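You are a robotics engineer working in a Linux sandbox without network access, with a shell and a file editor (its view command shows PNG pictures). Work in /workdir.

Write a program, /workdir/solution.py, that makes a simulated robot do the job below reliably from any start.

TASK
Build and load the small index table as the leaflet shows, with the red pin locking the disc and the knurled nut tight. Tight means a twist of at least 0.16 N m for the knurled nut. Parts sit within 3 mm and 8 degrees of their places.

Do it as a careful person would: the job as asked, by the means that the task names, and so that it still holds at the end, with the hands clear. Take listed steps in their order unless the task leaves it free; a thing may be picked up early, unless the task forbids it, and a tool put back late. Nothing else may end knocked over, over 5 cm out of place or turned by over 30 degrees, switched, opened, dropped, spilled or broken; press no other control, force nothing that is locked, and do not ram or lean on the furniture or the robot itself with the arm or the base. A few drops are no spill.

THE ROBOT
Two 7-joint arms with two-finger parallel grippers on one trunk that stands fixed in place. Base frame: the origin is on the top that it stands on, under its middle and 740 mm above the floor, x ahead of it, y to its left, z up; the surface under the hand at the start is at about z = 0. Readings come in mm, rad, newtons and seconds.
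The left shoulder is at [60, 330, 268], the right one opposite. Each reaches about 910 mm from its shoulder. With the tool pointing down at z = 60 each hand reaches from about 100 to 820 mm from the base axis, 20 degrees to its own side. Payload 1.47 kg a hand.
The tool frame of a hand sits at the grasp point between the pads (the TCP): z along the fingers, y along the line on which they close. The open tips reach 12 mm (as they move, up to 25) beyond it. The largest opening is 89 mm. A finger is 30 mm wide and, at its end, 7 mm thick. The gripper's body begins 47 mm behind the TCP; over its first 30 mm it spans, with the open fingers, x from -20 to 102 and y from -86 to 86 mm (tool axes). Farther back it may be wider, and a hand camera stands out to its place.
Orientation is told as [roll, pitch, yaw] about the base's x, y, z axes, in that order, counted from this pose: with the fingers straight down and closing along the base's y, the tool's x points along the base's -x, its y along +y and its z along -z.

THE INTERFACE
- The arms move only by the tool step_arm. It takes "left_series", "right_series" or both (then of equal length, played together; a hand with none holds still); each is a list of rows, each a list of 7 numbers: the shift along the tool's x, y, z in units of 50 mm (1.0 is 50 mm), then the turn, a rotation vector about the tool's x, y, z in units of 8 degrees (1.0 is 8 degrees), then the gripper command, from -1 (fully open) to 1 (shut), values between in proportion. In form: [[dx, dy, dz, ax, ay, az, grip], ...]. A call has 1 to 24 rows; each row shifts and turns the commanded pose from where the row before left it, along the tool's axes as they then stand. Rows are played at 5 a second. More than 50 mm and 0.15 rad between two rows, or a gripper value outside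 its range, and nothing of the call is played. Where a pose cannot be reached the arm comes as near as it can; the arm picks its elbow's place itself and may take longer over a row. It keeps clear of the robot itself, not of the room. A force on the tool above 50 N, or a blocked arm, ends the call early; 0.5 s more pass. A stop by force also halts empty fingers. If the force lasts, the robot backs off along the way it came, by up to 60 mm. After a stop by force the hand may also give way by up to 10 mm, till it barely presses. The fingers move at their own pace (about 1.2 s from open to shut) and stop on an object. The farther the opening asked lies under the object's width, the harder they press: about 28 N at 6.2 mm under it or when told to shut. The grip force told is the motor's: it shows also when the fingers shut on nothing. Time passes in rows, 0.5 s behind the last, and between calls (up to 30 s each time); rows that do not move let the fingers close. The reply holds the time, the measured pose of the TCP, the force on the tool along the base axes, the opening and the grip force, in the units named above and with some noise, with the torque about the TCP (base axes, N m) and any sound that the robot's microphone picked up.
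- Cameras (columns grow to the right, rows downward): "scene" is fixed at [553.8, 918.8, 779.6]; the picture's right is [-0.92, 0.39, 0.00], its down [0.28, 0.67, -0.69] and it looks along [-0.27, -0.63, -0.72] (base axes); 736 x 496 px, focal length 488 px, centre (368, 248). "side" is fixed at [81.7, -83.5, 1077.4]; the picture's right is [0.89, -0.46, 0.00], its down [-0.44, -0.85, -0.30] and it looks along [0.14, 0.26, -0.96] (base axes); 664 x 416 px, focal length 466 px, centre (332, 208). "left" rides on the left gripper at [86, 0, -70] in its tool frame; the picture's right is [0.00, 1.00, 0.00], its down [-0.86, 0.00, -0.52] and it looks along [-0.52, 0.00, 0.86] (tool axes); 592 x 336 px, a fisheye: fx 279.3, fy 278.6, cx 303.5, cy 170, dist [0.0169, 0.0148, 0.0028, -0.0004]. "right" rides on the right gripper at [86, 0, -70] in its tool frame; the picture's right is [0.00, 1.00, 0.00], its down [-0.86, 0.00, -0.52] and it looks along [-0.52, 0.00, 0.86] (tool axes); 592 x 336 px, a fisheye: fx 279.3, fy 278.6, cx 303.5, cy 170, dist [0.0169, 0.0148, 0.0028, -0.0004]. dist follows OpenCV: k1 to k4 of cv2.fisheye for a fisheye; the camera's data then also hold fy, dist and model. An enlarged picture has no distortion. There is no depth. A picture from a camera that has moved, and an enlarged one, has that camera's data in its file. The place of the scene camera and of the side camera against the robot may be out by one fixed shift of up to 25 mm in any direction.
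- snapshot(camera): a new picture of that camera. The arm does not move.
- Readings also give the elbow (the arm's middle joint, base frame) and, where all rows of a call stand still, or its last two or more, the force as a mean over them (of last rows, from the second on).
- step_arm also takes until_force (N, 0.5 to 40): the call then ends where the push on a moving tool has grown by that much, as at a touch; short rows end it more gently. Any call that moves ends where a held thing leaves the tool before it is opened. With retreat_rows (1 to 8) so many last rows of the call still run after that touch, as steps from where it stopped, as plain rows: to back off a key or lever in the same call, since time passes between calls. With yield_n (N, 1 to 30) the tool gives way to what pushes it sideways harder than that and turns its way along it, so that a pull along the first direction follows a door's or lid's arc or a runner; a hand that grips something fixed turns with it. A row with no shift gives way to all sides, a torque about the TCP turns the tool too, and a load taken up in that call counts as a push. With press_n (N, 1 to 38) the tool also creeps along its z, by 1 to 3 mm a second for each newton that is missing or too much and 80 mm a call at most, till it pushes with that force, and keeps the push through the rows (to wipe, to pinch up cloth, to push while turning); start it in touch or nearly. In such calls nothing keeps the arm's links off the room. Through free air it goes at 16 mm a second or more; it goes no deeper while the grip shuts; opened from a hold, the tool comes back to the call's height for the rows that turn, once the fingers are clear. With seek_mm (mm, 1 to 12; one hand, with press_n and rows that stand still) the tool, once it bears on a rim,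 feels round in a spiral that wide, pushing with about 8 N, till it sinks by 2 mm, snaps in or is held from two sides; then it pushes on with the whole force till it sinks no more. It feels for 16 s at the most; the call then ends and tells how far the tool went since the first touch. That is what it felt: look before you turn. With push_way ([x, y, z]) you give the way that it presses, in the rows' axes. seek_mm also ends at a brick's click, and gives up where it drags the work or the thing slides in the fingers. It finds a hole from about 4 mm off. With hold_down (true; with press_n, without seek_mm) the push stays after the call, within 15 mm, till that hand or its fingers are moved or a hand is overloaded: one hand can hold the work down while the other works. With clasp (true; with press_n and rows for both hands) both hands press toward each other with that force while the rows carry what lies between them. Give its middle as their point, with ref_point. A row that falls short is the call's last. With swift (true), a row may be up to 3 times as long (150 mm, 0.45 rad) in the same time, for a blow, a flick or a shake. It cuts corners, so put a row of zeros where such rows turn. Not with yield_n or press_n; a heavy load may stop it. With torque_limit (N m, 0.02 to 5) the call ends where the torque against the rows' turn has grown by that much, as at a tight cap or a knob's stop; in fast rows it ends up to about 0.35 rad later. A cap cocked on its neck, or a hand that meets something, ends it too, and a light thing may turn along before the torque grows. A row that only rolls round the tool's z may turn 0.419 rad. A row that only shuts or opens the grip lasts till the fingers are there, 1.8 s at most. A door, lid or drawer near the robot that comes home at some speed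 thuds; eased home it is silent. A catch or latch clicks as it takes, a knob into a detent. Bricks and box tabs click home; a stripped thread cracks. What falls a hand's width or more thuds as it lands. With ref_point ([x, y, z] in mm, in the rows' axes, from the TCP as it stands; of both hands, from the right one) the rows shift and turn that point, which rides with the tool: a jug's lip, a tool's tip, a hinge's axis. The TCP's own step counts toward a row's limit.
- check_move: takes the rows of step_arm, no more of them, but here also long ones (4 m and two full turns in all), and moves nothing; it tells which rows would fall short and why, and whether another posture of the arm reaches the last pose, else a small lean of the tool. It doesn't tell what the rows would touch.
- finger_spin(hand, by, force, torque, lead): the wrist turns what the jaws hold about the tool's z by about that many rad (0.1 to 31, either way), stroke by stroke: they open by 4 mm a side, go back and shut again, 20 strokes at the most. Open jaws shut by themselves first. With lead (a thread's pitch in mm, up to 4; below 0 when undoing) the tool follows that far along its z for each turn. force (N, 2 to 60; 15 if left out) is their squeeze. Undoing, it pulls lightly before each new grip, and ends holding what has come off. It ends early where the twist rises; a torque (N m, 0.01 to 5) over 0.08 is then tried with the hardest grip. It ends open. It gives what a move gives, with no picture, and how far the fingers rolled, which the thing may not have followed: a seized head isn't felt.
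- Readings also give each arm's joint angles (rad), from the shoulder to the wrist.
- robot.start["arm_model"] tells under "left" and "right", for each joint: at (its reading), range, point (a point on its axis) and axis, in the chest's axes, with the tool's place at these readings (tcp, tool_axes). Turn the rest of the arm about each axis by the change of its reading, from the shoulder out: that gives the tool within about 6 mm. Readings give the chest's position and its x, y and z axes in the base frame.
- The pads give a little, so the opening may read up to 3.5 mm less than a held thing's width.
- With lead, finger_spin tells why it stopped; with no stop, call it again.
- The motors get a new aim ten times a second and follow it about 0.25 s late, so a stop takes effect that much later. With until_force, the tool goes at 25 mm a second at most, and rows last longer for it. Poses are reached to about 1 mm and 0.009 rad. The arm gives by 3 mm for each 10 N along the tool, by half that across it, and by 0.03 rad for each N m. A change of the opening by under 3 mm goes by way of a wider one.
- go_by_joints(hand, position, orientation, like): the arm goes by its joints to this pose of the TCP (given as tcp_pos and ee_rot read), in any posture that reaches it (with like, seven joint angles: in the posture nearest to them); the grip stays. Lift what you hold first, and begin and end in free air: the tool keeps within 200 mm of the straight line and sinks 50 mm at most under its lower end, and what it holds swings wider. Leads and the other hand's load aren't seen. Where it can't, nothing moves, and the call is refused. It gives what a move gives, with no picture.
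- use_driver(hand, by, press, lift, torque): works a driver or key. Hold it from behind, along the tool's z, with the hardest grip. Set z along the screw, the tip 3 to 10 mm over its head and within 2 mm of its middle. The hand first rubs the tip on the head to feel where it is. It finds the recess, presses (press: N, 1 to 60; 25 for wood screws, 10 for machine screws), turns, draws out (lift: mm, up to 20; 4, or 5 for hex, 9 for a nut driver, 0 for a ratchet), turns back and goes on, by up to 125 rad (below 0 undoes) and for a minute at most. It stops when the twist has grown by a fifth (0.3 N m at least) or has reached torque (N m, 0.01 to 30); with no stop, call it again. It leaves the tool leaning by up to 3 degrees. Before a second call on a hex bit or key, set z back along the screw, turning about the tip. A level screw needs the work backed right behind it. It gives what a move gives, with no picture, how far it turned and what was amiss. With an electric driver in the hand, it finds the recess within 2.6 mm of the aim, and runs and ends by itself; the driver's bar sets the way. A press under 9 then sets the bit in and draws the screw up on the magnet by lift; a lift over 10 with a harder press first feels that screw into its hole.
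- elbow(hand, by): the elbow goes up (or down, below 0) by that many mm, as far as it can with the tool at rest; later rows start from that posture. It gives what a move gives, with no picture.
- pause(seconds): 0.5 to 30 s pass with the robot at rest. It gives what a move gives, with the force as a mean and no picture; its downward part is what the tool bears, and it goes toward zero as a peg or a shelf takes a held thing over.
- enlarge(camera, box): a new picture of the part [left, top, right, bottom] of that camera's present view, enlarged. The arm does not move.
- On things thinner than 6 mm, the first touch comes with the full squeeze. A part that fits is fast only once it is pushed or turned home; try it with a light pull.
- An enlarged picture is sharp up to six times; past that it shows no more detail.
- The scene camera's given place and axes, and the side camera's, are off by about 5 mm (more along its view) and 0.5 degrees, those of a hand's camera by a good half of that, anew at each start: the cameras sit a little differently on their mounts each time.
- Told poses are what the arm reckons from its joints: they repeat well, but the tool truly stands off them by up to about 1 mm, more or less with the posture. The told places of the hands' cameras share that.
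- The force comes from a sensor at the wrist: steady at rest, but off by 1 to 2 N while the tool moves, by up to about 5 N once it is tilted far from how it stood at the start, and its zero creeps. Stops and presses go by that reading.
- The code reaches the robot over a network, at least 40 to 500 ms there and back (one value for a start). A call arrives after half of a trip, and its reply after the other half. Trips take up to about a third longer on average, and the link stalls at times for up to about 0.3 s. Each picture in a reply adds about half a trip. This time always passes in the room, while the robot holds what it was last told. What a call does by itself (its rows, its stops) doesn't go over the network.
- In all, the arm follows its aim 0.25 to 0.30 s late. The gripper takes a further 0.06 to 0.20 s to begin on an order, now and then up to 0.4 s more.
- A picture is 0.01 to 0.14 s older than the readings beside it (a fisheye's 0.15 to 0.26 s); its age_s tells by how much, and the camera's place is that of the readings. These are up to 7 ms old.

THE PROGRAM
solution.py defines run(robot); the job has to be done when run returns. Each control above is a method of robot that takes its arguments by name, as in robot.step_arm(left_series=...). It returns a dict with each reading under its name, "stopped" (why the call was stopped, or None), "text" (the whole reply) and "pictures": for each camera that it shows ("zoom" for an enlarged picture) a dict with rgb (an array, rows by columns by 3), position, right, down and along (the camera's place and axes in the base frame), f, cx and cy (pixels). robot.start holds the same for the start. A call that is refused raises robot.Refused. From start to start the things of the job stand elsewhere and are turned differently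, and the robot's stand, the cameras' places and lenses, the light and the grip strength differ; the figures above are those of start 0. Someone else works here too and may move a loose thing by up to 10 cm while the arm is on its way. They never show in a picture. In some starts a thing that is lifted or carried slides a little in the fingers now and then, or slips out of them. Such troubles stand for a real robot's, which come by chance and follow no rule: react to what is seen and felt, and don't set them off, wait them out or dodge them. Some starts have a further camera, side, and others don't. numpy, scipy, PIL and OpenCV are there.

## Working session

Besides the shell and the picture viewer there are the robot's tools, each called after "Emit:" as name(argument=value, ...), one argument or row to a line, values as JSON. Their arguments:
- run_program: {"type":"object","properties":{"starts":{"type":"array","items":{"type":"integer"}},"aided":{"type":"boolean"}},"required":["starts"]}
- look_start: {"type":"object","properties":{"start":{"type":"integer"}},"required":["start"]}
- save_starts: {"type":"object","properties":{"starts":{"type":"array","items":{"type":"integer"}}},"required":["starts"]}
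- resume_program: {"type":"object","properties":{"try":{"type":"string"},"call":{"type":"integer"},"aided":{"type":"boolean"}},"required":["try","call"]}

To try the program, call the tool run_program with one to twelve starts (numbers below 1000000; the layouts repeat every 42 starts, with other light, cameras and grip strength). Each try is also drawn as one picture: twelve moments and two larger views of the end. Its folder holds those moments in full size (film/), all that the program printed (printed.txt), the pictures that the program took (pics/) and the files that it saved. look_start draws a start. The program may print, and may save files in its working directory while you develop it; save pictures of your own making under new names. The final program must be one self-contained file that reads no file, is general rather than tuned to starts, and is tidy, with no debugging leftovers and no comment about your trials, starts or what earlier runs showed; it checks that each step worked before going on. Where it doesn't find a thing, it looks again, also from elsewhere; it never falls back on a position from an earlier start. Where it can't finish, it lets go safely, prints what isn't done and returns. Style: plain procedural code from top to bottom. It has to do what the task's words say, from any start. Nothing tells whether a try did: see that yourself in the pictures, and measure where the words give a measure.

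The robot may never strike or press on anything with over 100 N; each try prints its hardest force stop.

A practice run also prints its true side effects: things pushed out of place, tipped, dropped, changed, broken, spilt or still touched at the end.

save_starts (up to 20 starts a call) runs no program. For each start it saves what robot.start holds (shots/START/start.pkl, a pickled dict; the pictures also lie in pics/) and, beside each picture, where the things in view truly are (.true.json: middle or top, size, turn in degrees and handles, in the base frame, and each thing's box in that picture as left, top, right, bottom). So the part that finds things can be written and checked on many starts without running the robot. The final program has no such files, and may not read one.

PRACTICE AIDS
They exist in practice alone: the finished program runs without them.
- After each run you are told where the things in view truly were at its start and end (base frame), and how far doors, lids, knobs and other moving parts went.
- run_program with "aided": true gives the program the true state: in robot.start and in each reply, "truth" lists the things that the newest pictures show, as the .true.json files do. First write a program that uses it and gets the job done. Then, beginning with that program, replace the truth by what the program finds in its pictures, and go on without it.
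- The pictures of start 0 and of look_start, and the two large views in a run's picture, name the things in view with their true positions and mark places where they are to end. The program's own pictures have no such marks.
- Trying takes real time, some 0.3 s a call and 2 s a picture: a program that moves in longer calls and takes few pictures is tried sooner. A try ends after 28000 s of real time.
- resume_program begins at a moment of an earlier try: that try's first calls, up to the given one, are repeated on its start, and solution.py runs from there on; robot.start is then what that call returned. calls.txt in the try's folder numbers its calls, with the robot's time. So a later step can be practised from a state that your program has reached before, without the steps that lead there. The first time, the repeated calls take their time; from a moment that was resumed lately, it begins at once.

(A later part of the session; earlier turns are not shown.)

Emit:
run_program(
  starts=[20,21,22,23,24,25,26,27,28,29,30,31],
)

```text
start 20: the program ran to its end; ended at 1376 s after 587 calls; force stops 0; side effects: none; picture: runs/036_start20/film.png
truly, at the start (base frame, mm): index table base middle [305.0, 105.0, 66.0], turned -90.0 degrees; thrust bearing middle [147.0, 273.0, 7.0], turned -40.0 degrees; spindle spacer middle [287.0, 503.0, 8.0], turned -33.0 degrees; lock block middle [392.0, 511.0, 10.0], turned -162.0 degrees; lock bush middle [401.0, 468.0, 11.0], turned 4.0 degrees; index disc middle [407.0, 326.0, 11.0], turned 0.0 degrees; hub cover middle [212.0, 563.0, 5.0], turned 153.0 degrees; nest block middle [664.0, -141.0, 7.0], turned -110.0 degrees; test piece middle [311.0, -198.0, 11.0], turned -112.0 degrees; nest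 block middle [359.0, -89.0, 7.0], turned -85.0 degrees; test piece middle [463.0, -39.0, 11.0], turned 42.0 degrees; nest block middle [457.0, 180.0, 7.0], turned 114.0 degrees; test piece middle [159.0, -197.0, 11.0], turned 126.0 degrees; nest block middle [186.0, -22.0, 7.0], turned -178.0 degrees; test piece middle [263.0, -174.0, 11.0], turned 34.0 degrees; sensor arm middle [272.0, -113.0, 13.0], turned -27.0 degrees
truly, at the end (base frame, mm): index table base middle [305.0, 105.0, 66.0], turned -90.0 degrees; thrust bearing middle [305.0, 125.0, 22.0], turned -44.0 degrees; spindle spacer middle [305.0, 126.0, 37.0], turned -125.0 degrees; lock block middle [256.0, 76.0, 25.0], turned -90.0 degrees; lock bush middle [255.0, 76.0, 32.0], turned 113.0 degrees; index disc middle [305.0, 125.0, 56.0], turned -91.0 degrees; hub cover middle [305.0, 125.0, 72.0], turned 60.0 degrees; nest block middle [249.0, 127.0, 59.0], turned 89.0 degrees; test piece middle [307.0, 182.0, 71.0], turned 179.0 degrees; nest block middle [307.0, 182.0, 60.0], turned 179.0 degrees; test piece middle [305.0, 70.0, 71.0], turned -1.0 degrees; nest block middle [361.0, 124.0, 60.0], turned -92.0 degrees; test piece middle [249.0, 127.0, 71.0], turned 90.0 degrees; nest block middle [304.0, 70.0, 60.0], turned 179.0 degrees; test piece middle [361.0, 125.0, 71.0], turned 88.0 degrees; sensor arm middle [305.0, 41.0, 117.0], turned -90.0 degrees
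Fitted: lock block
Fitted: thrust bearing
Fitted: lock bush
Fitted: spindle spacer
Fitted: index disc
Fitted: red pin
Fitted: hub cover
Fitted: knurled nut
Fitted: nest block 1
Fitted: nest block 2
Fitted: nest block 3
Fitted: nest block 4
Fitted: test piece 1
Fitted: test piece 2
Fitted: test piece 3
Fitted: test piece 4
Fitted: sensor arm
Fitted: sensor
The index table is built and loaded.

start 21: the program ran to its end; ended at 1193 s after 576 calls; force stops 0; side effects: none; picture: runs/036_start21/film.png
truly, at the start (base frame, mm): index table base middle [305.0, 405.0, 66.0], turned -90.0 degrees; thrust bearing middle [121.0, 855.0, 7.0], turned -89.0 degrees; spindle spacer middle [233.0, 812.0, 8.0], turned -3.0 degrees; lock block middle [62.0, 477.0, 10.0], turned 48.0 degrees; lock bush middle [42.0, 658.0, 11.0], turned 119.0 degrees; index disc middle [362.0, 655.0, 11.0], turned -161.0 degrees; hub cover middle [268.0, 887.0, 5.0], turned 91.0 degrees; nest block middle [583.0, 150.0, 7.0], turned 65.0 degrees; test piece middle [459.0, 15.0, 11.0], turned -63.0 degrees; nest block middle [345.0, 146.0, 7.0], turned -88.0 degrees; test piece middle [588.0, 41.0, 11.0], turned 118.0 degrees; nest block middle [428.0, 445.0, 7.0], turned 80.0 degrees; test piece middle [176.0, 488.0, 11.0], turned -103.0 degrees; nest block middle [434.0, 245.0, 7.0], turned -161.0 degrees; test piece middle [114.0, 246.0, 11.0], turned 38.0 degrees; sensor arm middle [455.0, 357.0, 13.0], turned -37.0 degrees
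truly, at the end (base frame, mm): index table base middle [305.0, 405.0, 66.0], turned -90.0 degrees; thrust bearing middle [305.0, 425.0, 22.0], turned 137.0 degrees; spindle spacer middle [305.0, 425.0, 37.0], turned -33.0 degrees; lock block middle [255.0, 376.0, 25.0], turned 0.0 degrees; lock bush middle [255.0, 376.0, 32.0], turned 55.0 degrees; index disc middle [305.0, 425.0, 56.0], turned 89.0 degrees; hub cover middle [305.0, 425.0, 72.0], turned 1.0 degrees; nest block middle [248.0, 427.0, 59.0], turned -91.0 degrees; test piece middle [305.0, 482.0, 71.0], turned -1.0 degrees; nest block middle [305.0, 481.0, 60.0], turned -1.0 degrees; test piece middle [248.0, 427.0, 71.0], turned -91.0 degrees; nest block middle [303.0, 369.0, 59.0], turned 0.0 degrees; test piece middle [303.0, 370.0, 71.0], turned 0.0 degrees; nest block middle [361.0, 424.0, 60.0], turned -90.0 degrees; test piece middle [361.0, 424.0, 71.0], turned 89.0 degrees; sensor arm middle [304.0, 341.0, 117.0], turned -89.0 degrees
Fitted: lock block
Fitted: thrust bearing
Fitted: lock bush
Fitted: spindle spacer
Fitted: index disc
Fitted: red pin
Fitted: hub cover
Fitted: knurled nut
Fitted: nest block 1
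Fitted: nest block 2
Fitted: nest block 3
Fitted: nest block 4
Fitted: test piece 1
Fitted: test piece 2
Fitted: test piece 3
Fitted: test piece 4
Fitted: sensor arm
Fitted: sensor
The index table is built and loaded.

start 22: the program ran to its end; ended at 1078 s after 672 calls; force stops 0; side effects: none; picture: runs/036_start22/film.png
truly, at the start (base frame, mm): index table base middle [305.0, -45.0, 66.0], turned -90.0 degrees; thrust bearing middle [156.0, 397.0, 7.0], turned -111.0 degrees; spindle spacer middle [260.0, 270.0, 8.0], turned -85.0 degrees; lock block middle [310.0, 111.0, 10.0], turned -39.0 degrees; lock bush middle [228.0, 159.0, 11.0], turned -73.0 degrees; index disc middle [504.0, 376.0, 11.0], turned -40.0 degrees; hub cover middle [392.0, 139.0, 5.0], turned -99.0 degrees; nest block middle [86.0, 24.0, 7.0], turned -179.0 degrees; test piece middle [452.0, 88.0, 11.0], turned -107.0 degrees; nest block middle [252.0, -244.0, 7.0], turned 61.0 degrees; test piece middle [578.0, -281.0, 11.0], turned 139.0 degrees; nest block middle [152.0, -64.0, 7.0], turned 0.0 degrees; test piece middle [76.0, -143.0, 11.0], turned 92.0 degrees; nest block middle [272.0, -367.0, 7.0], turned -168.0 degrees; test piece middle [151.0, -146.0, 11.0], turned 122.0 degrees; sensor arm middle [443.0, -39.0, 13.0], turned -121.0 degrees
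truly, at the end (base frame, mm): index table base middle [305.0, -45.0, 66.0], turned -90.0 degrees; thrust bearing middle [71.0, 371.0, 7.0], turned -99.0 degrees; spindle spacer middle [260.0, 270.0, 8.0], turned -85.0 degrees; lock block middle [255.0, -74.0, 25.0], turned -180.0 degrees; lock bush middle [228.0, 159.0, 11.0], turned -73.0 degrees; index disc middle [504.0, 376.0, 11.0], turned -40.0 degrees; hub cover middle [392.0, 139.0, 5.0], turned -99.0 degrees; nest block middle [86.0, 24.0, 7.0], turned -179.0 degrees; test piece middle [452.0, 88.0, 11.0], turned -107.0 degrees; nest block middle [252.0, -244.0, 7.0], turned 61.0 degrees; test piece middle [578.0, -281.0, 11.0], turned 139.0 degrees; nest block middle [152.0, -64.0, 7.0], turned 0.0 degrees; test piece middle [76.0, -143.0, 11.0], turned 92.0 degrees; nest block middle [272.0, -367.0, 7.0], turned -168.0 degrees; test piece middle [151.0, -146.0, 11.0], turned 122.0 degrees; sensor arm middle [443.0, -39.0, 13.0], turned -121.0 degrees
Fitted: lock block
Not done: thrust bearing, lock bush, spindle spacer, index disc, red pin, hub cover, knurled nut, nest block 1, nest block 2, nest block 3, nest block 4, test piece 1, test piece 2, test piece 3, test piece 4, sensor arm, sensor

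start 23: the program ran to its end; ended at 1198 s after 572 calls; force stops 0; side effects: none; picture: runs/036_start23/film.png
truly, at the start (base frame, mm): index table base middle [278.0, 0.0, 66.0], turned -94.0 degrees; thrust bearing middle [450.0, 100.0, 7.0], turned -147.0 degrees; spindle spacer middle [242.0, 457.0, 8.0], turned -47.0 degrees; lock block middle [338.0, 408.0, 10.0], turned 113.0 degrees; lock bush middle [299.0, 495.0, 11.0], turned 14.0 degrees; index disc middle [399.0, 245.0, 11.0], turned -81.0 degrees; hub cover middle [549.0, 357.0, 5.0], turned 25.0 degrees; nest block middle [457.0, -100.0, 7.0], turned -115.0 degrees; test piece middle [265.0, -313.0, 11.0], turned 84.0 degrees; nest block middle [61.0, -194.0, 7.0], turned 15.0 degrees; test piece middle [551.0, -311.0, 11.0], turned 115.0 degrees; nest block middle [372.0, -197.0, 7.0], turned 145.0 degrees; test piece middle [116.0, -8.0, 11.0], turned -138.0 degrees; nest block middle [160.0, -228.0, 7.0], turned 13.0 degrees; test piece middle [360.0, -407.0, 11.0], turned 136.0 degrees; sensor arm middle [536.0, -208.0, 13.0], turned -17.0 degrees
truly, at the end (base frame, mm): index table base middle [278.0, 0.0, 66.0], turned -94.0 degrees; thrust bearing middle [280.0, 20.0, 22.0], turned 117.0 degrees; spindle spacer middle [280.0, 19.0, 37.0], turned -142.0 degrees; lock block middle [226.0, -26.0, 25.0], turned -5.0 degrees; lock bush middle [227.0, -27.0, 32.0], turned 129.0 degrees; index disc middle [280.0, 19.0, 56.0], turned 176.0 degrees; hub cover middle [280.0, 20.0, 72.0], turned -70.0 degrees; nest block middle [336.0, 15.0, 60.0], turned 86.0 degrees; test piece middle [336.0, 16.0, 71.0], turned 85.0 degrees; nest block middle [224.0, 24.0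, 59.0], turned 86.0 degrees; test piece middle [283.0, 76.0, 71.0], turned 176.0 degrees; nest block middle [276.0, -37.0, 59.0], turned 176.0 degrees; test piece middle [276.0, -37.0, 71.0], turned -5.0 degrees; nest block middle [284.0, 76.0, 60.0], turned 176.0 degrees; test piece middle [224.0, 24.0, 71.0], turned -93.0 degrees; sensor arm middle [273.0, -64.0, 117.0], turned -94.0 degrees
Fitted: lock block
Fitted: thrust bearing
Fitted: lock bush
Fitted: spindle spacer
Fitted: index disc
Fitted: red pin
Fitted: hub cover
Fitted: knurled nut
Fitted: nest block 1
Fitted: nest block 2
Fitted: nest block 3
Fitted: nest block 4
Fitted: test piece 1
Fitted: test piece 2
Fitted: test piece 3
Fitted: test piece 4
Fitted: sensor arm
Fitted: sensor
The index table is built and loaded.

start 24: the program ran to its end; ended at 1439 s after 574 calls; force stops 0; side effects: none; picture: runs/036_start24/film.png
truly, at the start (base frame, mm): index table base middle [301.0, 67.0, 66.0], turned -90.0 degrees; thrust bearing middle [239.0, 251.0, 7.0], turned 92.0 degrees; spindle spacer middle [442.0, 54.0, 8.0], turned -74.0 degrees; lock block middle [389.0, 457.0, 10.0], turned 78.0 degrees; lock bush middle [236.0, 392.0, 11.0], turned -120.0 degrees; index disc middle [384.0, 295.0, 11.0], turned 83.0 degrees; hub cover middle [574.0, 432.0, 5.0], turned 15.0 degrees; nest block middle [426.0, -32.0, 7.0], turned 179.0 degrees; test piece middle [440.0, 169.0, 11.0], turned 9.0 degrees; nest block middle [102.0, 27.0, 7.0], turned 30.0 degrees; test piece middle [228.0, -220.0, 11.0], turned 120.0 degrees; nest block middle [177.0, -282.0, 7.0], turned -86.0 degrees; test piece middle [135.0, 148.0, 11.0], turned 22.0 degrees; nest block middle [165.0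, -82.0, 7.0], turned 144.0 degrees; test piece middle [448.0, 103.0, 11.0], turned 29.0 degrees; sensor arm middle [357.0, -300.0, 13.0], turned -174.0 degrees
truly, at the end (base frame, mm): index table base middle [301.0, 67.0, 66.0], turned -90.0 degrees; thrust bearing middle [300.0, 87.0, 22.0], turned 2.0 degrees; spindle spacer middle [300.0, 87.0, 37.0], turned -119.0 degrees; lock block middle [251.0, 37.0, 25.0], turned -90.0 degrees; lock bush middle [251.0, 37.0, 32.0], turned -75.0 degrees; index disc middle [300.0, 87.0, 56.0], turned -89.0 degrees; hub cover middle [301.0, 87.0, 72.0], turned -75.0 degrees; nest block middle [301.0, 31.0, 59.0], turned 0.0 degrees; test piece middle [356.0, 88.0, 71.0], turned 90.0 degrees; nest block middle [299.0, 143.0, 60.0], turned 0.0 degrees; test piece middle [245.0, 86.0, 71.0], turned 91.0 degrees; nest block middle [245.0, 86.0, 59.0], turned -89.0 degrees; test piece middle [299.0, 143.0, 71.0], turned 0.0 degrees; nest block middle [356.0, 88.0, 60.0], turned 90.0 degrees; test piece middle [300.0, 31.0, 71.0], turned 0.0 degrees; sensor arm middle [301.0, 3.0, 117.0], turned -90.0 degrees
Fitted: lock block
Fitted: thrust bearing
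Fitted: lock bush
Fitted: spindle spacer
Fitted: index disc
Fitted: red pin
Fitted: hub cover
Fitted: knurled nut
Fitted: nest block 1
Fitted: nest block 2
Fitted: nest block 3
Fitted: nest block 4
Fitted: test piece 1
Fitted: test piece 2
Fitted: test piece 3
Fitted: test piece 4
Fitted: sensor arm
Fitted: sensor
The index table is built and loaded.

start 25: the program ran to its end; ended at 1216 s after 594 calls; force stops 0; side effects: none; picture: runs/036_start25/film.png
truly, at the start (base frame, mm): index table base middle [328.0, -46.0, 66.0], turned 178.0 degrees; thrust bearing middle [126.0, 177.0, 7.0], turned -147.0 degrees; spindle spacer middle [224.0, 210.0, 8.0], turned 171.0 degrees; lock block middle [243.0, 159.0, 10.0], turned 160.0 degrees; lock bush middle [321.0, 327.0, 11.0], turned 141.0 degrees; index disc middle [388.0, 174.0, 11.0], turned -76.0 degrees; hub cover middle [414.0, 430.0, 5.0], turned -83.0 degrees; nest block middle [216.0, -411.0, 7.0], turned -6.0 degrees; test piece middle [275.0, -189.0, 11.0], turned -36.0 degrees; nest block middle [198.0, -268.0, 7.0], turned 51.0 degrees; test piece middle [632.0, -384.0, 11.0], turned -35.0 degrees; nest block middle [95.0, -131.0, 7.0], turned 139.0 degrees; test piece middle [493.0, -251.0, 11.0], turned 56.0 degrees; nest block middle [368.0, -174.0, 7.0], turned -151.0 degrees; test piece middle [329.0, -470.0, 11.0], turned 47.0 degrees; sensor arm middle [326.0, -274.0, 13.0], turned -84.0 degrees
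truly, at the end (base frame, mm): index table base middle [328.0, -46.0, 66.0], turned 178.0 degrees; thrust bearing middle [348.0, -47.0, 22.0], turned 135.0 degrees; spindle spacer middle [348.0, -47.0, 37.0], turned 51.0 degrees; lock block middle [300.0, 4.0, 25.0], turned -2.0 degrees; lock bush middle [299.0, 4.0, 32.0], turned -161.0 degrees; index disc middle [348.0, -46.0, 56.0], turned -90.0 degrees; hub cover middle [348.0, -46.0, 72.0], turned -156.0 degrees; nest block middle [348.0, 10.0, 59.0], turned 180.0 degrees; test piece middle [291.0, -47.0, 71.0], turned -90.0 degrees; nest block middle [348.0, -102.0, 60.0], turned -1.0 degrees; test piece middle [404.0, -45.0, 71.0], turned -91.0 degrees; nest block middle [404.0, -46.0, 60.0], turned 90.0 degrees; test piece middle [349.0, -102.0, 71.0], turned 179.0 degrees; nest block middle [291.0, -47.0, 59.0], turned 90.0 degrees; test piece middle [348.0, 11.0, 71.0], turned 180.0 degrees; sensor arm middle [264.0, -43.0, 117.0], turned 180.0 degrees
Fitted: lock block
Fitted: thrust bearing
Fitted: lock bush
Fitted: spindle spacer
Fitted: index disc
Fitted: red pin
Fitted: hub cover
Fitted: knurled nut
Fitted: nest block 1
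Fitted: nest block 2
Fitted: nest block 3
Fitted: nest block 4
Fitted: test piece 1
Fitted: test piece 2
Fitted: test piece 3
Fitted: test piece 4
Fitted: sensor arm
Fitted: sensor
The index table is built and loaded.

start 26: the program ran to its end; ended at 1210 s after 546 calls; force stops 0; side effects: none; picture: runs/036_start26/film.png
truly, at the start (base frame, mm): index table base middle [290.0, 120.0, 66.0], turned -88.0 degrees; thrust bearing middle [124.0, 100.0, 7.0], turned 176.0 degrees; spindle spacer middle [197.0, 395.0, 8.0], turned -177.0 degrees; lock block middle [405.0, 151.0, 10.0], turned 8.0 degrees; lock bush middle [405.0, 196.0, 11.0], turned 170.0 degrees; index disc middle [356.0, 376.0, 11.0], turned -101.0 degrees; hub cover middle [457.0, 557.0, 5.0], turned -171.0 degrees; nest block middle [526.0, -175.0, 7.0], turned -47.0 degrees; test piece middle [358.0, -31.0, 11.0], turned -112.0 degrees; nest block middle [214.0, -33.0, 7.0], turned -2.0 degrees; test piece middle [460.0, 24.0, 11.0], turned 41.0 degrees; nest block middle [521.0, -253.0, 7.0], turned -153.0 degrees; test piece middle [426.0, 87.0, 11.0], turned -157.0 degrees; nest block middle [328.0, -292.0, 7.0], turned 73.0 degrees; test piece middle [365.0, -235.0, 11.0], turned 175.0 degrees; sensor arm middle [256.0, -122.0, 13.0], turned -163.0 degrees
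truly, at the end (base frame, mm): index table base middle [290.0, 120.0, 66.0], turned -88.0 degrees; thrust bearing middle [289.0, 140.0, 22.0], turned 104.0 degrees; spindle spacer middle [289.0, 140.0, 37.0], turned 100.0 degrees; lock block middle [241.0, 89.0, 25.0], turned 2.0 degrees; lock bush middle [242.0, 90.0, 32.0], turned 115.0 degrees; index disc middle [289.0, 140.0, 56.0], turned 92.0 degrees; hub cover middle [289.0, 140.0, 72.0], turned 102.0 degrees; nest block middle [345.0, 142.0, 60.0], turned -88.0 degrees; test piece middle [291.0, 84.0, 71.0], turned 2.0 degrees; nest block middle [291.0, 84.0, 59.0], turned 2.0 degrees; test piece middle [288.0, 197.0, 71.0], turned -178.0 degrees; nest block middle [233.0, 139.0, 59.0], turned 92.0 degrees; test piece middle [345.0, 141.0, 71.0], turned 92.0 degrees; nest block middle [288.0, 196.0, 60.0], turned -178.0 degrees; test piece middle [233.0, 139.0, 71.0], turned -88.0 degrees; sensor arm middle [292.0, 56.0, 117.0], turned -88.0 degrees
Fitted: lock block
Fitted: thrust bearing
Fitted: lock bush
Fitted: spindle spacer
Fitted: index disc
Fitted: red pin
Fitted: hub cover
Fitted: knurled nut
Fitted: nest block 1
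Fitted: nest block 2
Fitted: nest block 3
Fitted: nest block 4
Fitted: test piece 1
Fitted: test piece 2
Fitted: test piece 3
Fitted: test piece 4
Fitted: sensor arm
Fitted: sensor
The index table is built and loaded.

start 27: the program ran to its end; ended at 1390 s after 588 calls; force stops 0; side effects: none; picture: runs/036_start27/film.png
truly, at the start (base frame, mm): index table base middle [305.0, -45.0, 66.0], turned -90.0 degrees; thrust bearing middle [48.0, 159.0, 7.0], turned -52.0 degrees; spindle spacer middle [231.0, 143.0, 8.0], turned 58.0 degrees; lock block middle [426.0, 417.0, 10.0], turned -79.0 degrees; lock bush middle [554.0, 305.0, 11.0], turned 120.0 degrees; index disc middle [396.0, 193.0, 11.0], turned -76.0 degrees; hub cover middle [163.0, 227.0, 5.0], turned 6.0 degrees; nest block middle [159.0, 42.0, 7.0], turned -26.0 degrees; test piece middle [236.0, -200.0, 11.0], turned -155.0 degrees; nest block middle [85.0, -57.0, 7.0], turned -58.0 degrees; test piece middle [316.0, -250.0, 11.0], turned -51.0 degrees; nest block middle [531.0, -266.0, 7.0], turned -50.0 degrees; test piece middle [301.0, -198.0, 11.0], turned 134.0 degrees; nest block middle [330.0, -352.0, 7.0], turned 51.0 degrees; test piece middle [421.0, -417.0, 11.0], turned -180.0 degrees; sensor arm middle [456.0, -37.0, 13.0], turned -127.0 degrees
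truly, at the end (base frame, mm): index table base middle [305.0, -45.0, 66.0], turned -90.0 degrees; thrust bearing middle [305.0, -25.0, 22.0], turned -141.0 degrees; spindle spacer middle [305.0, -24.0, 37.0], turned 7.0 degrees; lock block middle [255.0, -74.0, 25.0], turned 180.0 degrees; lock bush middle [255.0, -73.0, 32.0], turned -70.0 degrees; index disc middle [305.0, -25.0, 56.0], turned -91.0 degrees; hub cover middle [305.0, -25.0, 72.0], turned -89.0 degrees; nest block middle [305.0, -80.0, 59.0], turned 179.0 degrees; test piece middle [362.0, -26.0, 71.0], turned 88.0 degrees; nest block middle [362.0, -26.0, 60.0], turned 89.0 degrees; test piece middle [306.0, 32.0, 71.0], turned -1.0 degrees; nest block middle [306.0, 32.0, 60.0], turned -1.0 degrees; test piece middle [305.0, -80.0, 71.0], turned 178.0 degrees; nest block middle [249.0, -23.0, 59.0], turned -90.0 degrees; test piece middle [249.0, -23.0, 71.0], turned 90.0 degrees; sensor arm middle [305.0, -109.0, 117.0], turned -90.0 degrees
Fitted: lock block
Fitted: thrust bearing
Fitted: lock bush
Fitted: spindle spacer
Fitted: index disc
Fitted: red pin
Fitted: hub cover
Fitted: knurled nut
Fitted: nest block 1
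Fitted: nest block 2
The nest slipped out of the fingers.
Fitted: nest block 3
Fitted: nest block 4
Fitted: test piece 1
Fitted: test piece 2
Fitted: test piece 3
Fitted: test piece 4
Fitted: sensor arm
Fitted: sensor
The index table is built and loaded.

start 28: the program ran to its end; ended at 1225 s after 595 calls; force stops 0; side effects: none; picture: runs/036_start28/film.png
truly, at the start (base frame, mm): index table base middle [305.0, -95.0, 66.0], turned -90.0 degrees; thrust bearing middle [149.0, -96.0, 7.0], turned -172.0 degrees; spindle spacer middle [117.0, 177.0, 8.0], turned -72.0 degrees; lock block middle [379.0, 360.0, 10.0], turned 90.0 degrees; lock bush middle [181.0, 134.0, 11.0], turned -143.0 degrees; index disc middle [400.0, 166.0, 11.0], turned -87.0 degrees; hub cover middle [262.0, 258.0, 5.0], turned -92.0 degrees; nest block middle [125.0, -6.0, 7.0], turned -119.0 degrees; test piece middle [189.0, -446.0, 11.0], turned -36.0 degrees; nest block middle [365.0, -265.0, 7.0], turned -35.0 degrees; test piece middle [437.0, -133.0, 11.0], turned -40.0 degrees; nest block middle [441.0, -218.0, 7.0], turned -108.0 degrees; test piece middle [215.0, -310.0, 11.0], turned 164.0 degrees; nest block middle [573.0, -401.0, 7.0], turned -25.0 degrees; test piece middle [157.0, -225.0, 11.0], turned -168.0 degrees; sensor arm middle [306.0, -380.0, 13.0], turned -166.0 degrees
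truly, at the end (base frame, mm): index table base middle [305.0, -95.0, 66.0], turned -90.0 degrees; thrust bearing middle [305.0, -75.0, 22.0], turned 179.0 degrees; spindle spacer middle [305.0, -75.0, 37.0], turned -162.0 degrees; lock block middle [256.0, -125.0, 25.0], turned 0.0 degrees; lock bush middle [256.0, -125.0, 32.0], turned 55.0 degrees; index disc middle [305.0, -75.0, 56.0], turned 180.0 degrees; hub cover middle [305.0, -75.0, 72.0], turned 177.0 degrees; nest block middle [305.0, -19.0, 60.0], turned 0.0 degrees; test piece middle [250.0, -75.0, 71.0], turned 90.0 degrees; nest block middle [306.0, -131.0, 59.0], turned 0.0 degrees; test piece middle [305.0, -131.0, 71.0], turned -1.0 degrees; nest block middle [361.0, -75.0, 60.0], turned -90.0 degrees; test piece middle [305.0, -18.0, 71.0], turned 180.0 degrees; nest block middle [250.0, -75.0, 60.0], turned 90.0 degrees; test piece middle [360.0, -76.0, 71.0], turned 90.0 degrees; sensor arm middle [305.0, -159.0, 117.0], turned -90.0 degrees
Fitted: lock block
Fitted: thrust bearing
Fitted: lock bush
Fitted: spindle spacer
Fitted: index disc
Fitted: red pin
Fitted: hub cover
Fitted: knurled nut
Fitted: nest block 1
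Fitted: nest block 2
Fitted: nest block 3
Fitted: nest block 4
Fitted: test piece 1
Fitted: test piece 2
Fitted: test piece 3
The piece slipped out of the fingers.
Fitted: test piece 4
Fitted: sensor arm
Fitted: sensor
The index table is built and loaded.

start 29: the program ran to its end; ended at 1825 s after 885 calls; force stops 0; side effects: none; picture: runs/036_start29/film.png
truly, at the start (base frame, mm): index table base middle [282.0, -143.0, 66.0], turned -91.0 degrees; thrust bearing middle [173.0, 125.0, 7.0], turned -99.0 degrees; spindle spacer middle [162.0, 182.0, 8.0], turned 99.0 degrees; lock block middle [148.0, 57.0, 10.0], turned -72.0 degrees; lock bush middle [88.0, -102.0, 11.0], turned -135.0 degrees; index disc middle [347.0, 107.0, 11.0], turned -100.0 degrees; hub cover middle [329.0, 312.0, 5.0], turned -22.0 degrees; nest block middle [208.0, -310.0, 7.0], turned -147.0 degrees; test piece middle [394.0, -399.0, 11.0], turned 119.0 degrees; nest block middle [530.0, -509.0, 7.0], turned 144.0 degrees; test piece middle [147.0, -226.0, 11.0], turned -21.0 degrees; nest block middle [457.0, -131.0, 7.0], turned -123.0 degrees; test piece middle [313.0, -507.0, 11.0], turned -164.0 degrees; nest block middle [150.0, -420.0, 7.0], turned -167.0 degrees; test piece middle [368.0, -473.0, 11.0], turned 64.0 degrees; sensor arm middle [288.0, -383.0, 13.0], turned 65.0 degrees
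truly, at the end (base frame, mm): index table base middle [282.0, -143.0, 66.0], turned -91.0 degrees; thrust bearing middle [282.0, -124.0, 22.0], turned -159.0 degrees; spindle spacer middle [283.0, -123.0, 37.0], turned 96.0 degrees; lock block middle [232.0, -172.0, 25.0], turned -1.0 degrees; lock bush middle [232.0, -172.0, 32.0], turned 101.0 degrees; index disc middle [282.0, -123.0, 56.0], turned -91.0 degrees; hub cover middle [283.0, -124.0, 72.0], turned -116.0 degrees; nest block middle [282.0, -179.0, 59.0], turned 178.0 degrees; test piece middle [338.0, -124.0, 71.0], turned 89.0 degrees; nest block middle [227.0, -122.0, 59.0], turned -91.0 degrees; test piece middle [282.0, -179.0, 71.0], turned -2.0 degrees; nest block middle [338.0, -124.0, 60.0], turned 89.0 degrees; test piece middle [226.0, -121.0, 71.0], turned -91.0 degrees; nest block middle [284.0, -67.0, 60.0], turned 179.0 degrees; test piece middle [284.0, -67.0, 71.0], turned 179.0 degrees; sensor arm middle [281.0, -207.0, 117.0], turned -91.0 degrees
Fitted: lock block
Fitted: thrust bearing
The bush slipped out of the fingers.
Fitted: lock bush
Fitted: spindle spacer
Fitted: index disc
Fitted: red pin
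Fitted: hub cover
Fitted: knurled nut
Fitted: nest block 1
Fitted: nest block 2
Fitted: nest block 3
The nest slipped out of the fingers.
The nest slipped out of the fingers.
Fitted: nest block 4
Fitted: test piece 1
The piece slipped out of the fingers.
Fitted: test piece 2
Fitted: test piece 3
Fitted: test piece 4
Fitted: sensor arm
Fitted: sensor
The index table is built and loaded.

start 30: the program ran to its end; ended at 2244 s after 1034 calls; force stops 0; side effects: none; picture: runs/036_start30/film.png
truly, at the start (base frame, mm): index table base middle [268.0, 92.0, 66.0], turned -179.0 degrees; thrust bearing middle [70.0, 234.0, 7.0], turned 79.0 degrees; spindle spacer middle [432.0, 28.0, 8.0], turned 123.0 degrees; lock block middle [307.0, 594.0, 10.0], turned -78.0 degrees; lock bush middle [132.0, 235.0, 11.0], turned -138.0 degrees; index disc middle [384.0, 386.0, 11.0], turned -86.0 degrees; hub cover middle [239.0, 534.0, 5.0], turned 90.0 degrees; nest block middle [94.0, 13.0, 7.0], turned -54.0 degrees; test piece middle [379.0, 205.0, 11.0], turned -52.0 degrees; nest block middle [137.0, -146.0, 7.0], turned 112.0 degrees; test piece middle [371.0, -285.0, 11.0], turned 22.0 degrees; nest block middle [226.0, -205.0, 7.0], turned -13.0 degrees; test piece middle [514.0, -287.0, 11.0], turned 31.0 degrees; nest block middle [373.0, -154.0, 7.0], turned -179.0 degrees; test piece middle [389.0, -97.0, 11.0], turned 33.0 degrees; sensor arm middle [594.0, -159.0, 13.0], turned -96.0 degrees
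truly, at the end (base frame, mm): index table base middle [268.0, 92.0, 66.0], turned -179.0 degrees; thrust bearing middle [288.0, 92.0, 22.0], turned 92.0 degrees; spindle spacer middle [288.0, 93.0, 37.0], turned 160.0 degrees; lock block middle [237.0, 141.0, 25.0], turned -179.0 degrees; lock bush middle [237.0, 140.0, 32.0], turned -46.0 degrees; index disc middle [288.0, 92.0, 56.0], turned 92.0 degrees; hub cover middle [288.0, 92.0, 72.0], turned -87.0 degrees; nest block middle [232.0, 90.0, 59.0], turned -88.0 degrees; test piece middle [232.0, 90.0, 71.0], turned 93.0 degrees; nest block middle [344.0, 95.0, 60.0], turned 92.0 degrees; test piece middle [344.0, 94.0, 71.0], turned -89.0 degrees; nest block middle [286.0, 149.0, 60.0], turned 2.0 degrees; test piece middle [286.0, 149.0, 71.0], turned 2.0 degrees; nest block middle [290.0, 37.0, 60.0], turned -178.0 degrees; test piece middle [291.0, 37.0, 71.0], turned 1.0 degrees; sensor arm middle [565.0, -163.0, 12.0], turned -84.0 degrees
Fitted: lock block
Fitted: thrust bearing
Fitted: lock bush
The spacer slipped out of the fingers.
Fitted: spindle spacer
Fitted: index disc
Fitted: red pin
Fitted: hub cover
The nut slipped out of the fingers.
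Fitted: knurled nut
Fitted: nest block 1
Fitted: nest block 2
Fitted: nest block 3
Fitted: nest block 4
Fitted: test piece 1
Fitted: test piece 2
Fitted: test piece 3
Fitted: test piece 4
The arm slipped out of the fingers.
Not done: sensor arm, sensor

start 31: the program ran to its end; ended at 1767 s after 742 calls; force stops 0; side effects: none; picture: runs/036_start31/film.png
truly, at the start (base frame, mm): index table base middle [213.0, -15.0, 66.0], turned -165.0 degrees; thrust bearing middle [81.0, 202.0, 7.0], turned 132.0 degrees; spindle spacer middle [191.0, 159.0, 8.0], turned -83.0 degrees; lock block middle [408.0, 541.0, 10.0], turned 123.0 degrees; lock bush middle [490.0, 444.0, 11.0], turned 65.0 degrees; index disc middle [320.0, 298.0, 11.0], turned -87.0 degrees; hub cover middle [267.0, 149.0, 5.0], turned -145.0 degrees; nest block middle [148.0, -259.0, 7.0], turned -54.0 degrees; test piece middle [464.0, -135.0, 11.0], turned -31.0 degrees; nest block middle [309.0, -235.0, 7.0], turned -6.0 degrees; test piece middle [433.0, -60.0, 11.0], turned 153.0 degrees; nest block middle [577.0, -172.0, 7.0], turned -3.0 degrees; test piece middle [279.0, -154.0, 11.0], turned -119.0 degrees; nest block middle [224.0, -237.0, 7.0], turned 31.0 degrees; test piece middle [374.0, -39.0, 11.0], turned -117.0 degrees; sensor arm middle [387.0, -132.0, 13.0], turned 125.0 degrees
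truly, at the end (base frame, mm): index table base middle [213.0, -15.0, 66.0], turned -165.0 degrees; thrust bearing middle [232.0, -10.0, 22.0], turned 133.0 degrees; spindle spacer middle [232.0, -10.0, 37.0], turned -83.0 degrees; lock block middle [172.0, 26.0, 25.0], turned 105.0 degrees; lock bush middle [172.0, 26.0, 32.0], turned 32.0 degrees; index disc middle [232.0, -10.0, 56.0], turned 104.0 degrees; hub cover middle [232.0, -10.0, 72.0], turned 155.0 degrees; nest block middle [286.0, 4.0, 60.0], turned -76.0 degrees; test piece middle [219.0, 44.0, 71.0], turned 15.0 degrees; nest block middle [246.0, -63.0, 60.0], turned 14.0 degrees; test piece middle [287.0, 4.0, 71.0], turned 104.0 degrees; nest block middle [219.0, 45.0, 59.0], turned -165.0 degrees; test piece middle [178.0, -23.0, 71.0], turned 106.0 degrees; nest block middle [178.0, -23.0, 59.0], turned -75.0 degrees; test piece middle [246.0, -64.0, 71.0], turned -166.0 degrees; sensor arm middle [151.0, -31.0, 117.0], turned -165.0 degrees
Fitted: lock block
Fitted: thrust bearing
Fitted: lock bush
Fitted: spindle spacer
Fitted: index disc
The pin slipped out of the fingers.
The pin slipped out of the fingers.
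Fitted: red pin
Fitted: hub cover
Fitted: knurled nut
Fitted: nest block 1
Fitted: nest block 2
Fitted: nest block 3
Fitted: nest block 4
Fitted: test piece 1
Fitted: test piece 2
Fitted: test piece 3
Fitted: test piece 4
Fitted: sensor arm
The sensor slipped out of the fingers.
Fitted: sensor
The index table is built and loaded.
```

```bash
cd /workdir; cat runs/036_start30/printed.txt; cat runs/036_start22/printed.txt; ls runs/036_start30 runs/036_start30/pics | head -30; ls runs/036_start30/pics | wc -l; wc -l src/*.py
```

```text
Fitted: lock block
Fitted: thrust bearing
Fitted: lock bush
The spacer slipped out of the fingers.
Fitted: spindle spacer
Fitted: index disc
Fitted: red pin
Fitted: hub cover
The nut slipped out of the fingers.
Fitted: knurled nut
Fitted: nest block 1
Fitted: nest block 2
Fitted: nest block 3
Fitted: nest block 4
Fitted: test piece 1
Fitted: test piece 2
Fitted: test piece 3
Fitted: test piece 4
The arm slipped out of the fingers.
Not done: sensor arm, sensor
Fitted: lock block
Not done: thrust bearing, lock bush, spindle spacer, index disc, red pin, hub cover, knurled nut, nest block 1, nest block 2, nest block 3, nest block 4, test piece 1, test piece 2, test piece 3, test piece 4, sensor arm, sensor
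runs/036_start30:
calls.txt
film
film.png
pics
printed.txt
solution.py

runs/036_start30/pics:
000_left.json
000_left.png
000_right.json
000_right.png
000_scene.json
000_scene.png
000_side.json
000_side.png
005_zoom.json
005_zoom.png
007_zoom.json
007_zoom.png
009_zoom.json
009_zoom.png
010_zoom.json
010_zoom.png
018_zoom.json
018_zoom.png
019_zoom.json
019_zoom.png
021_zoom.json
464
  110 src/p1_geo.py
  245 src/p2_parts.py
  147 src/p3_see.py
  202 src/p3b_find.py
  155 src/p3c_room.py
  215 src/p4_move.py
  252 src/p5_look.py
  234 src/p6_plan.py
  425 src/p7_act.py
 1985 total
```

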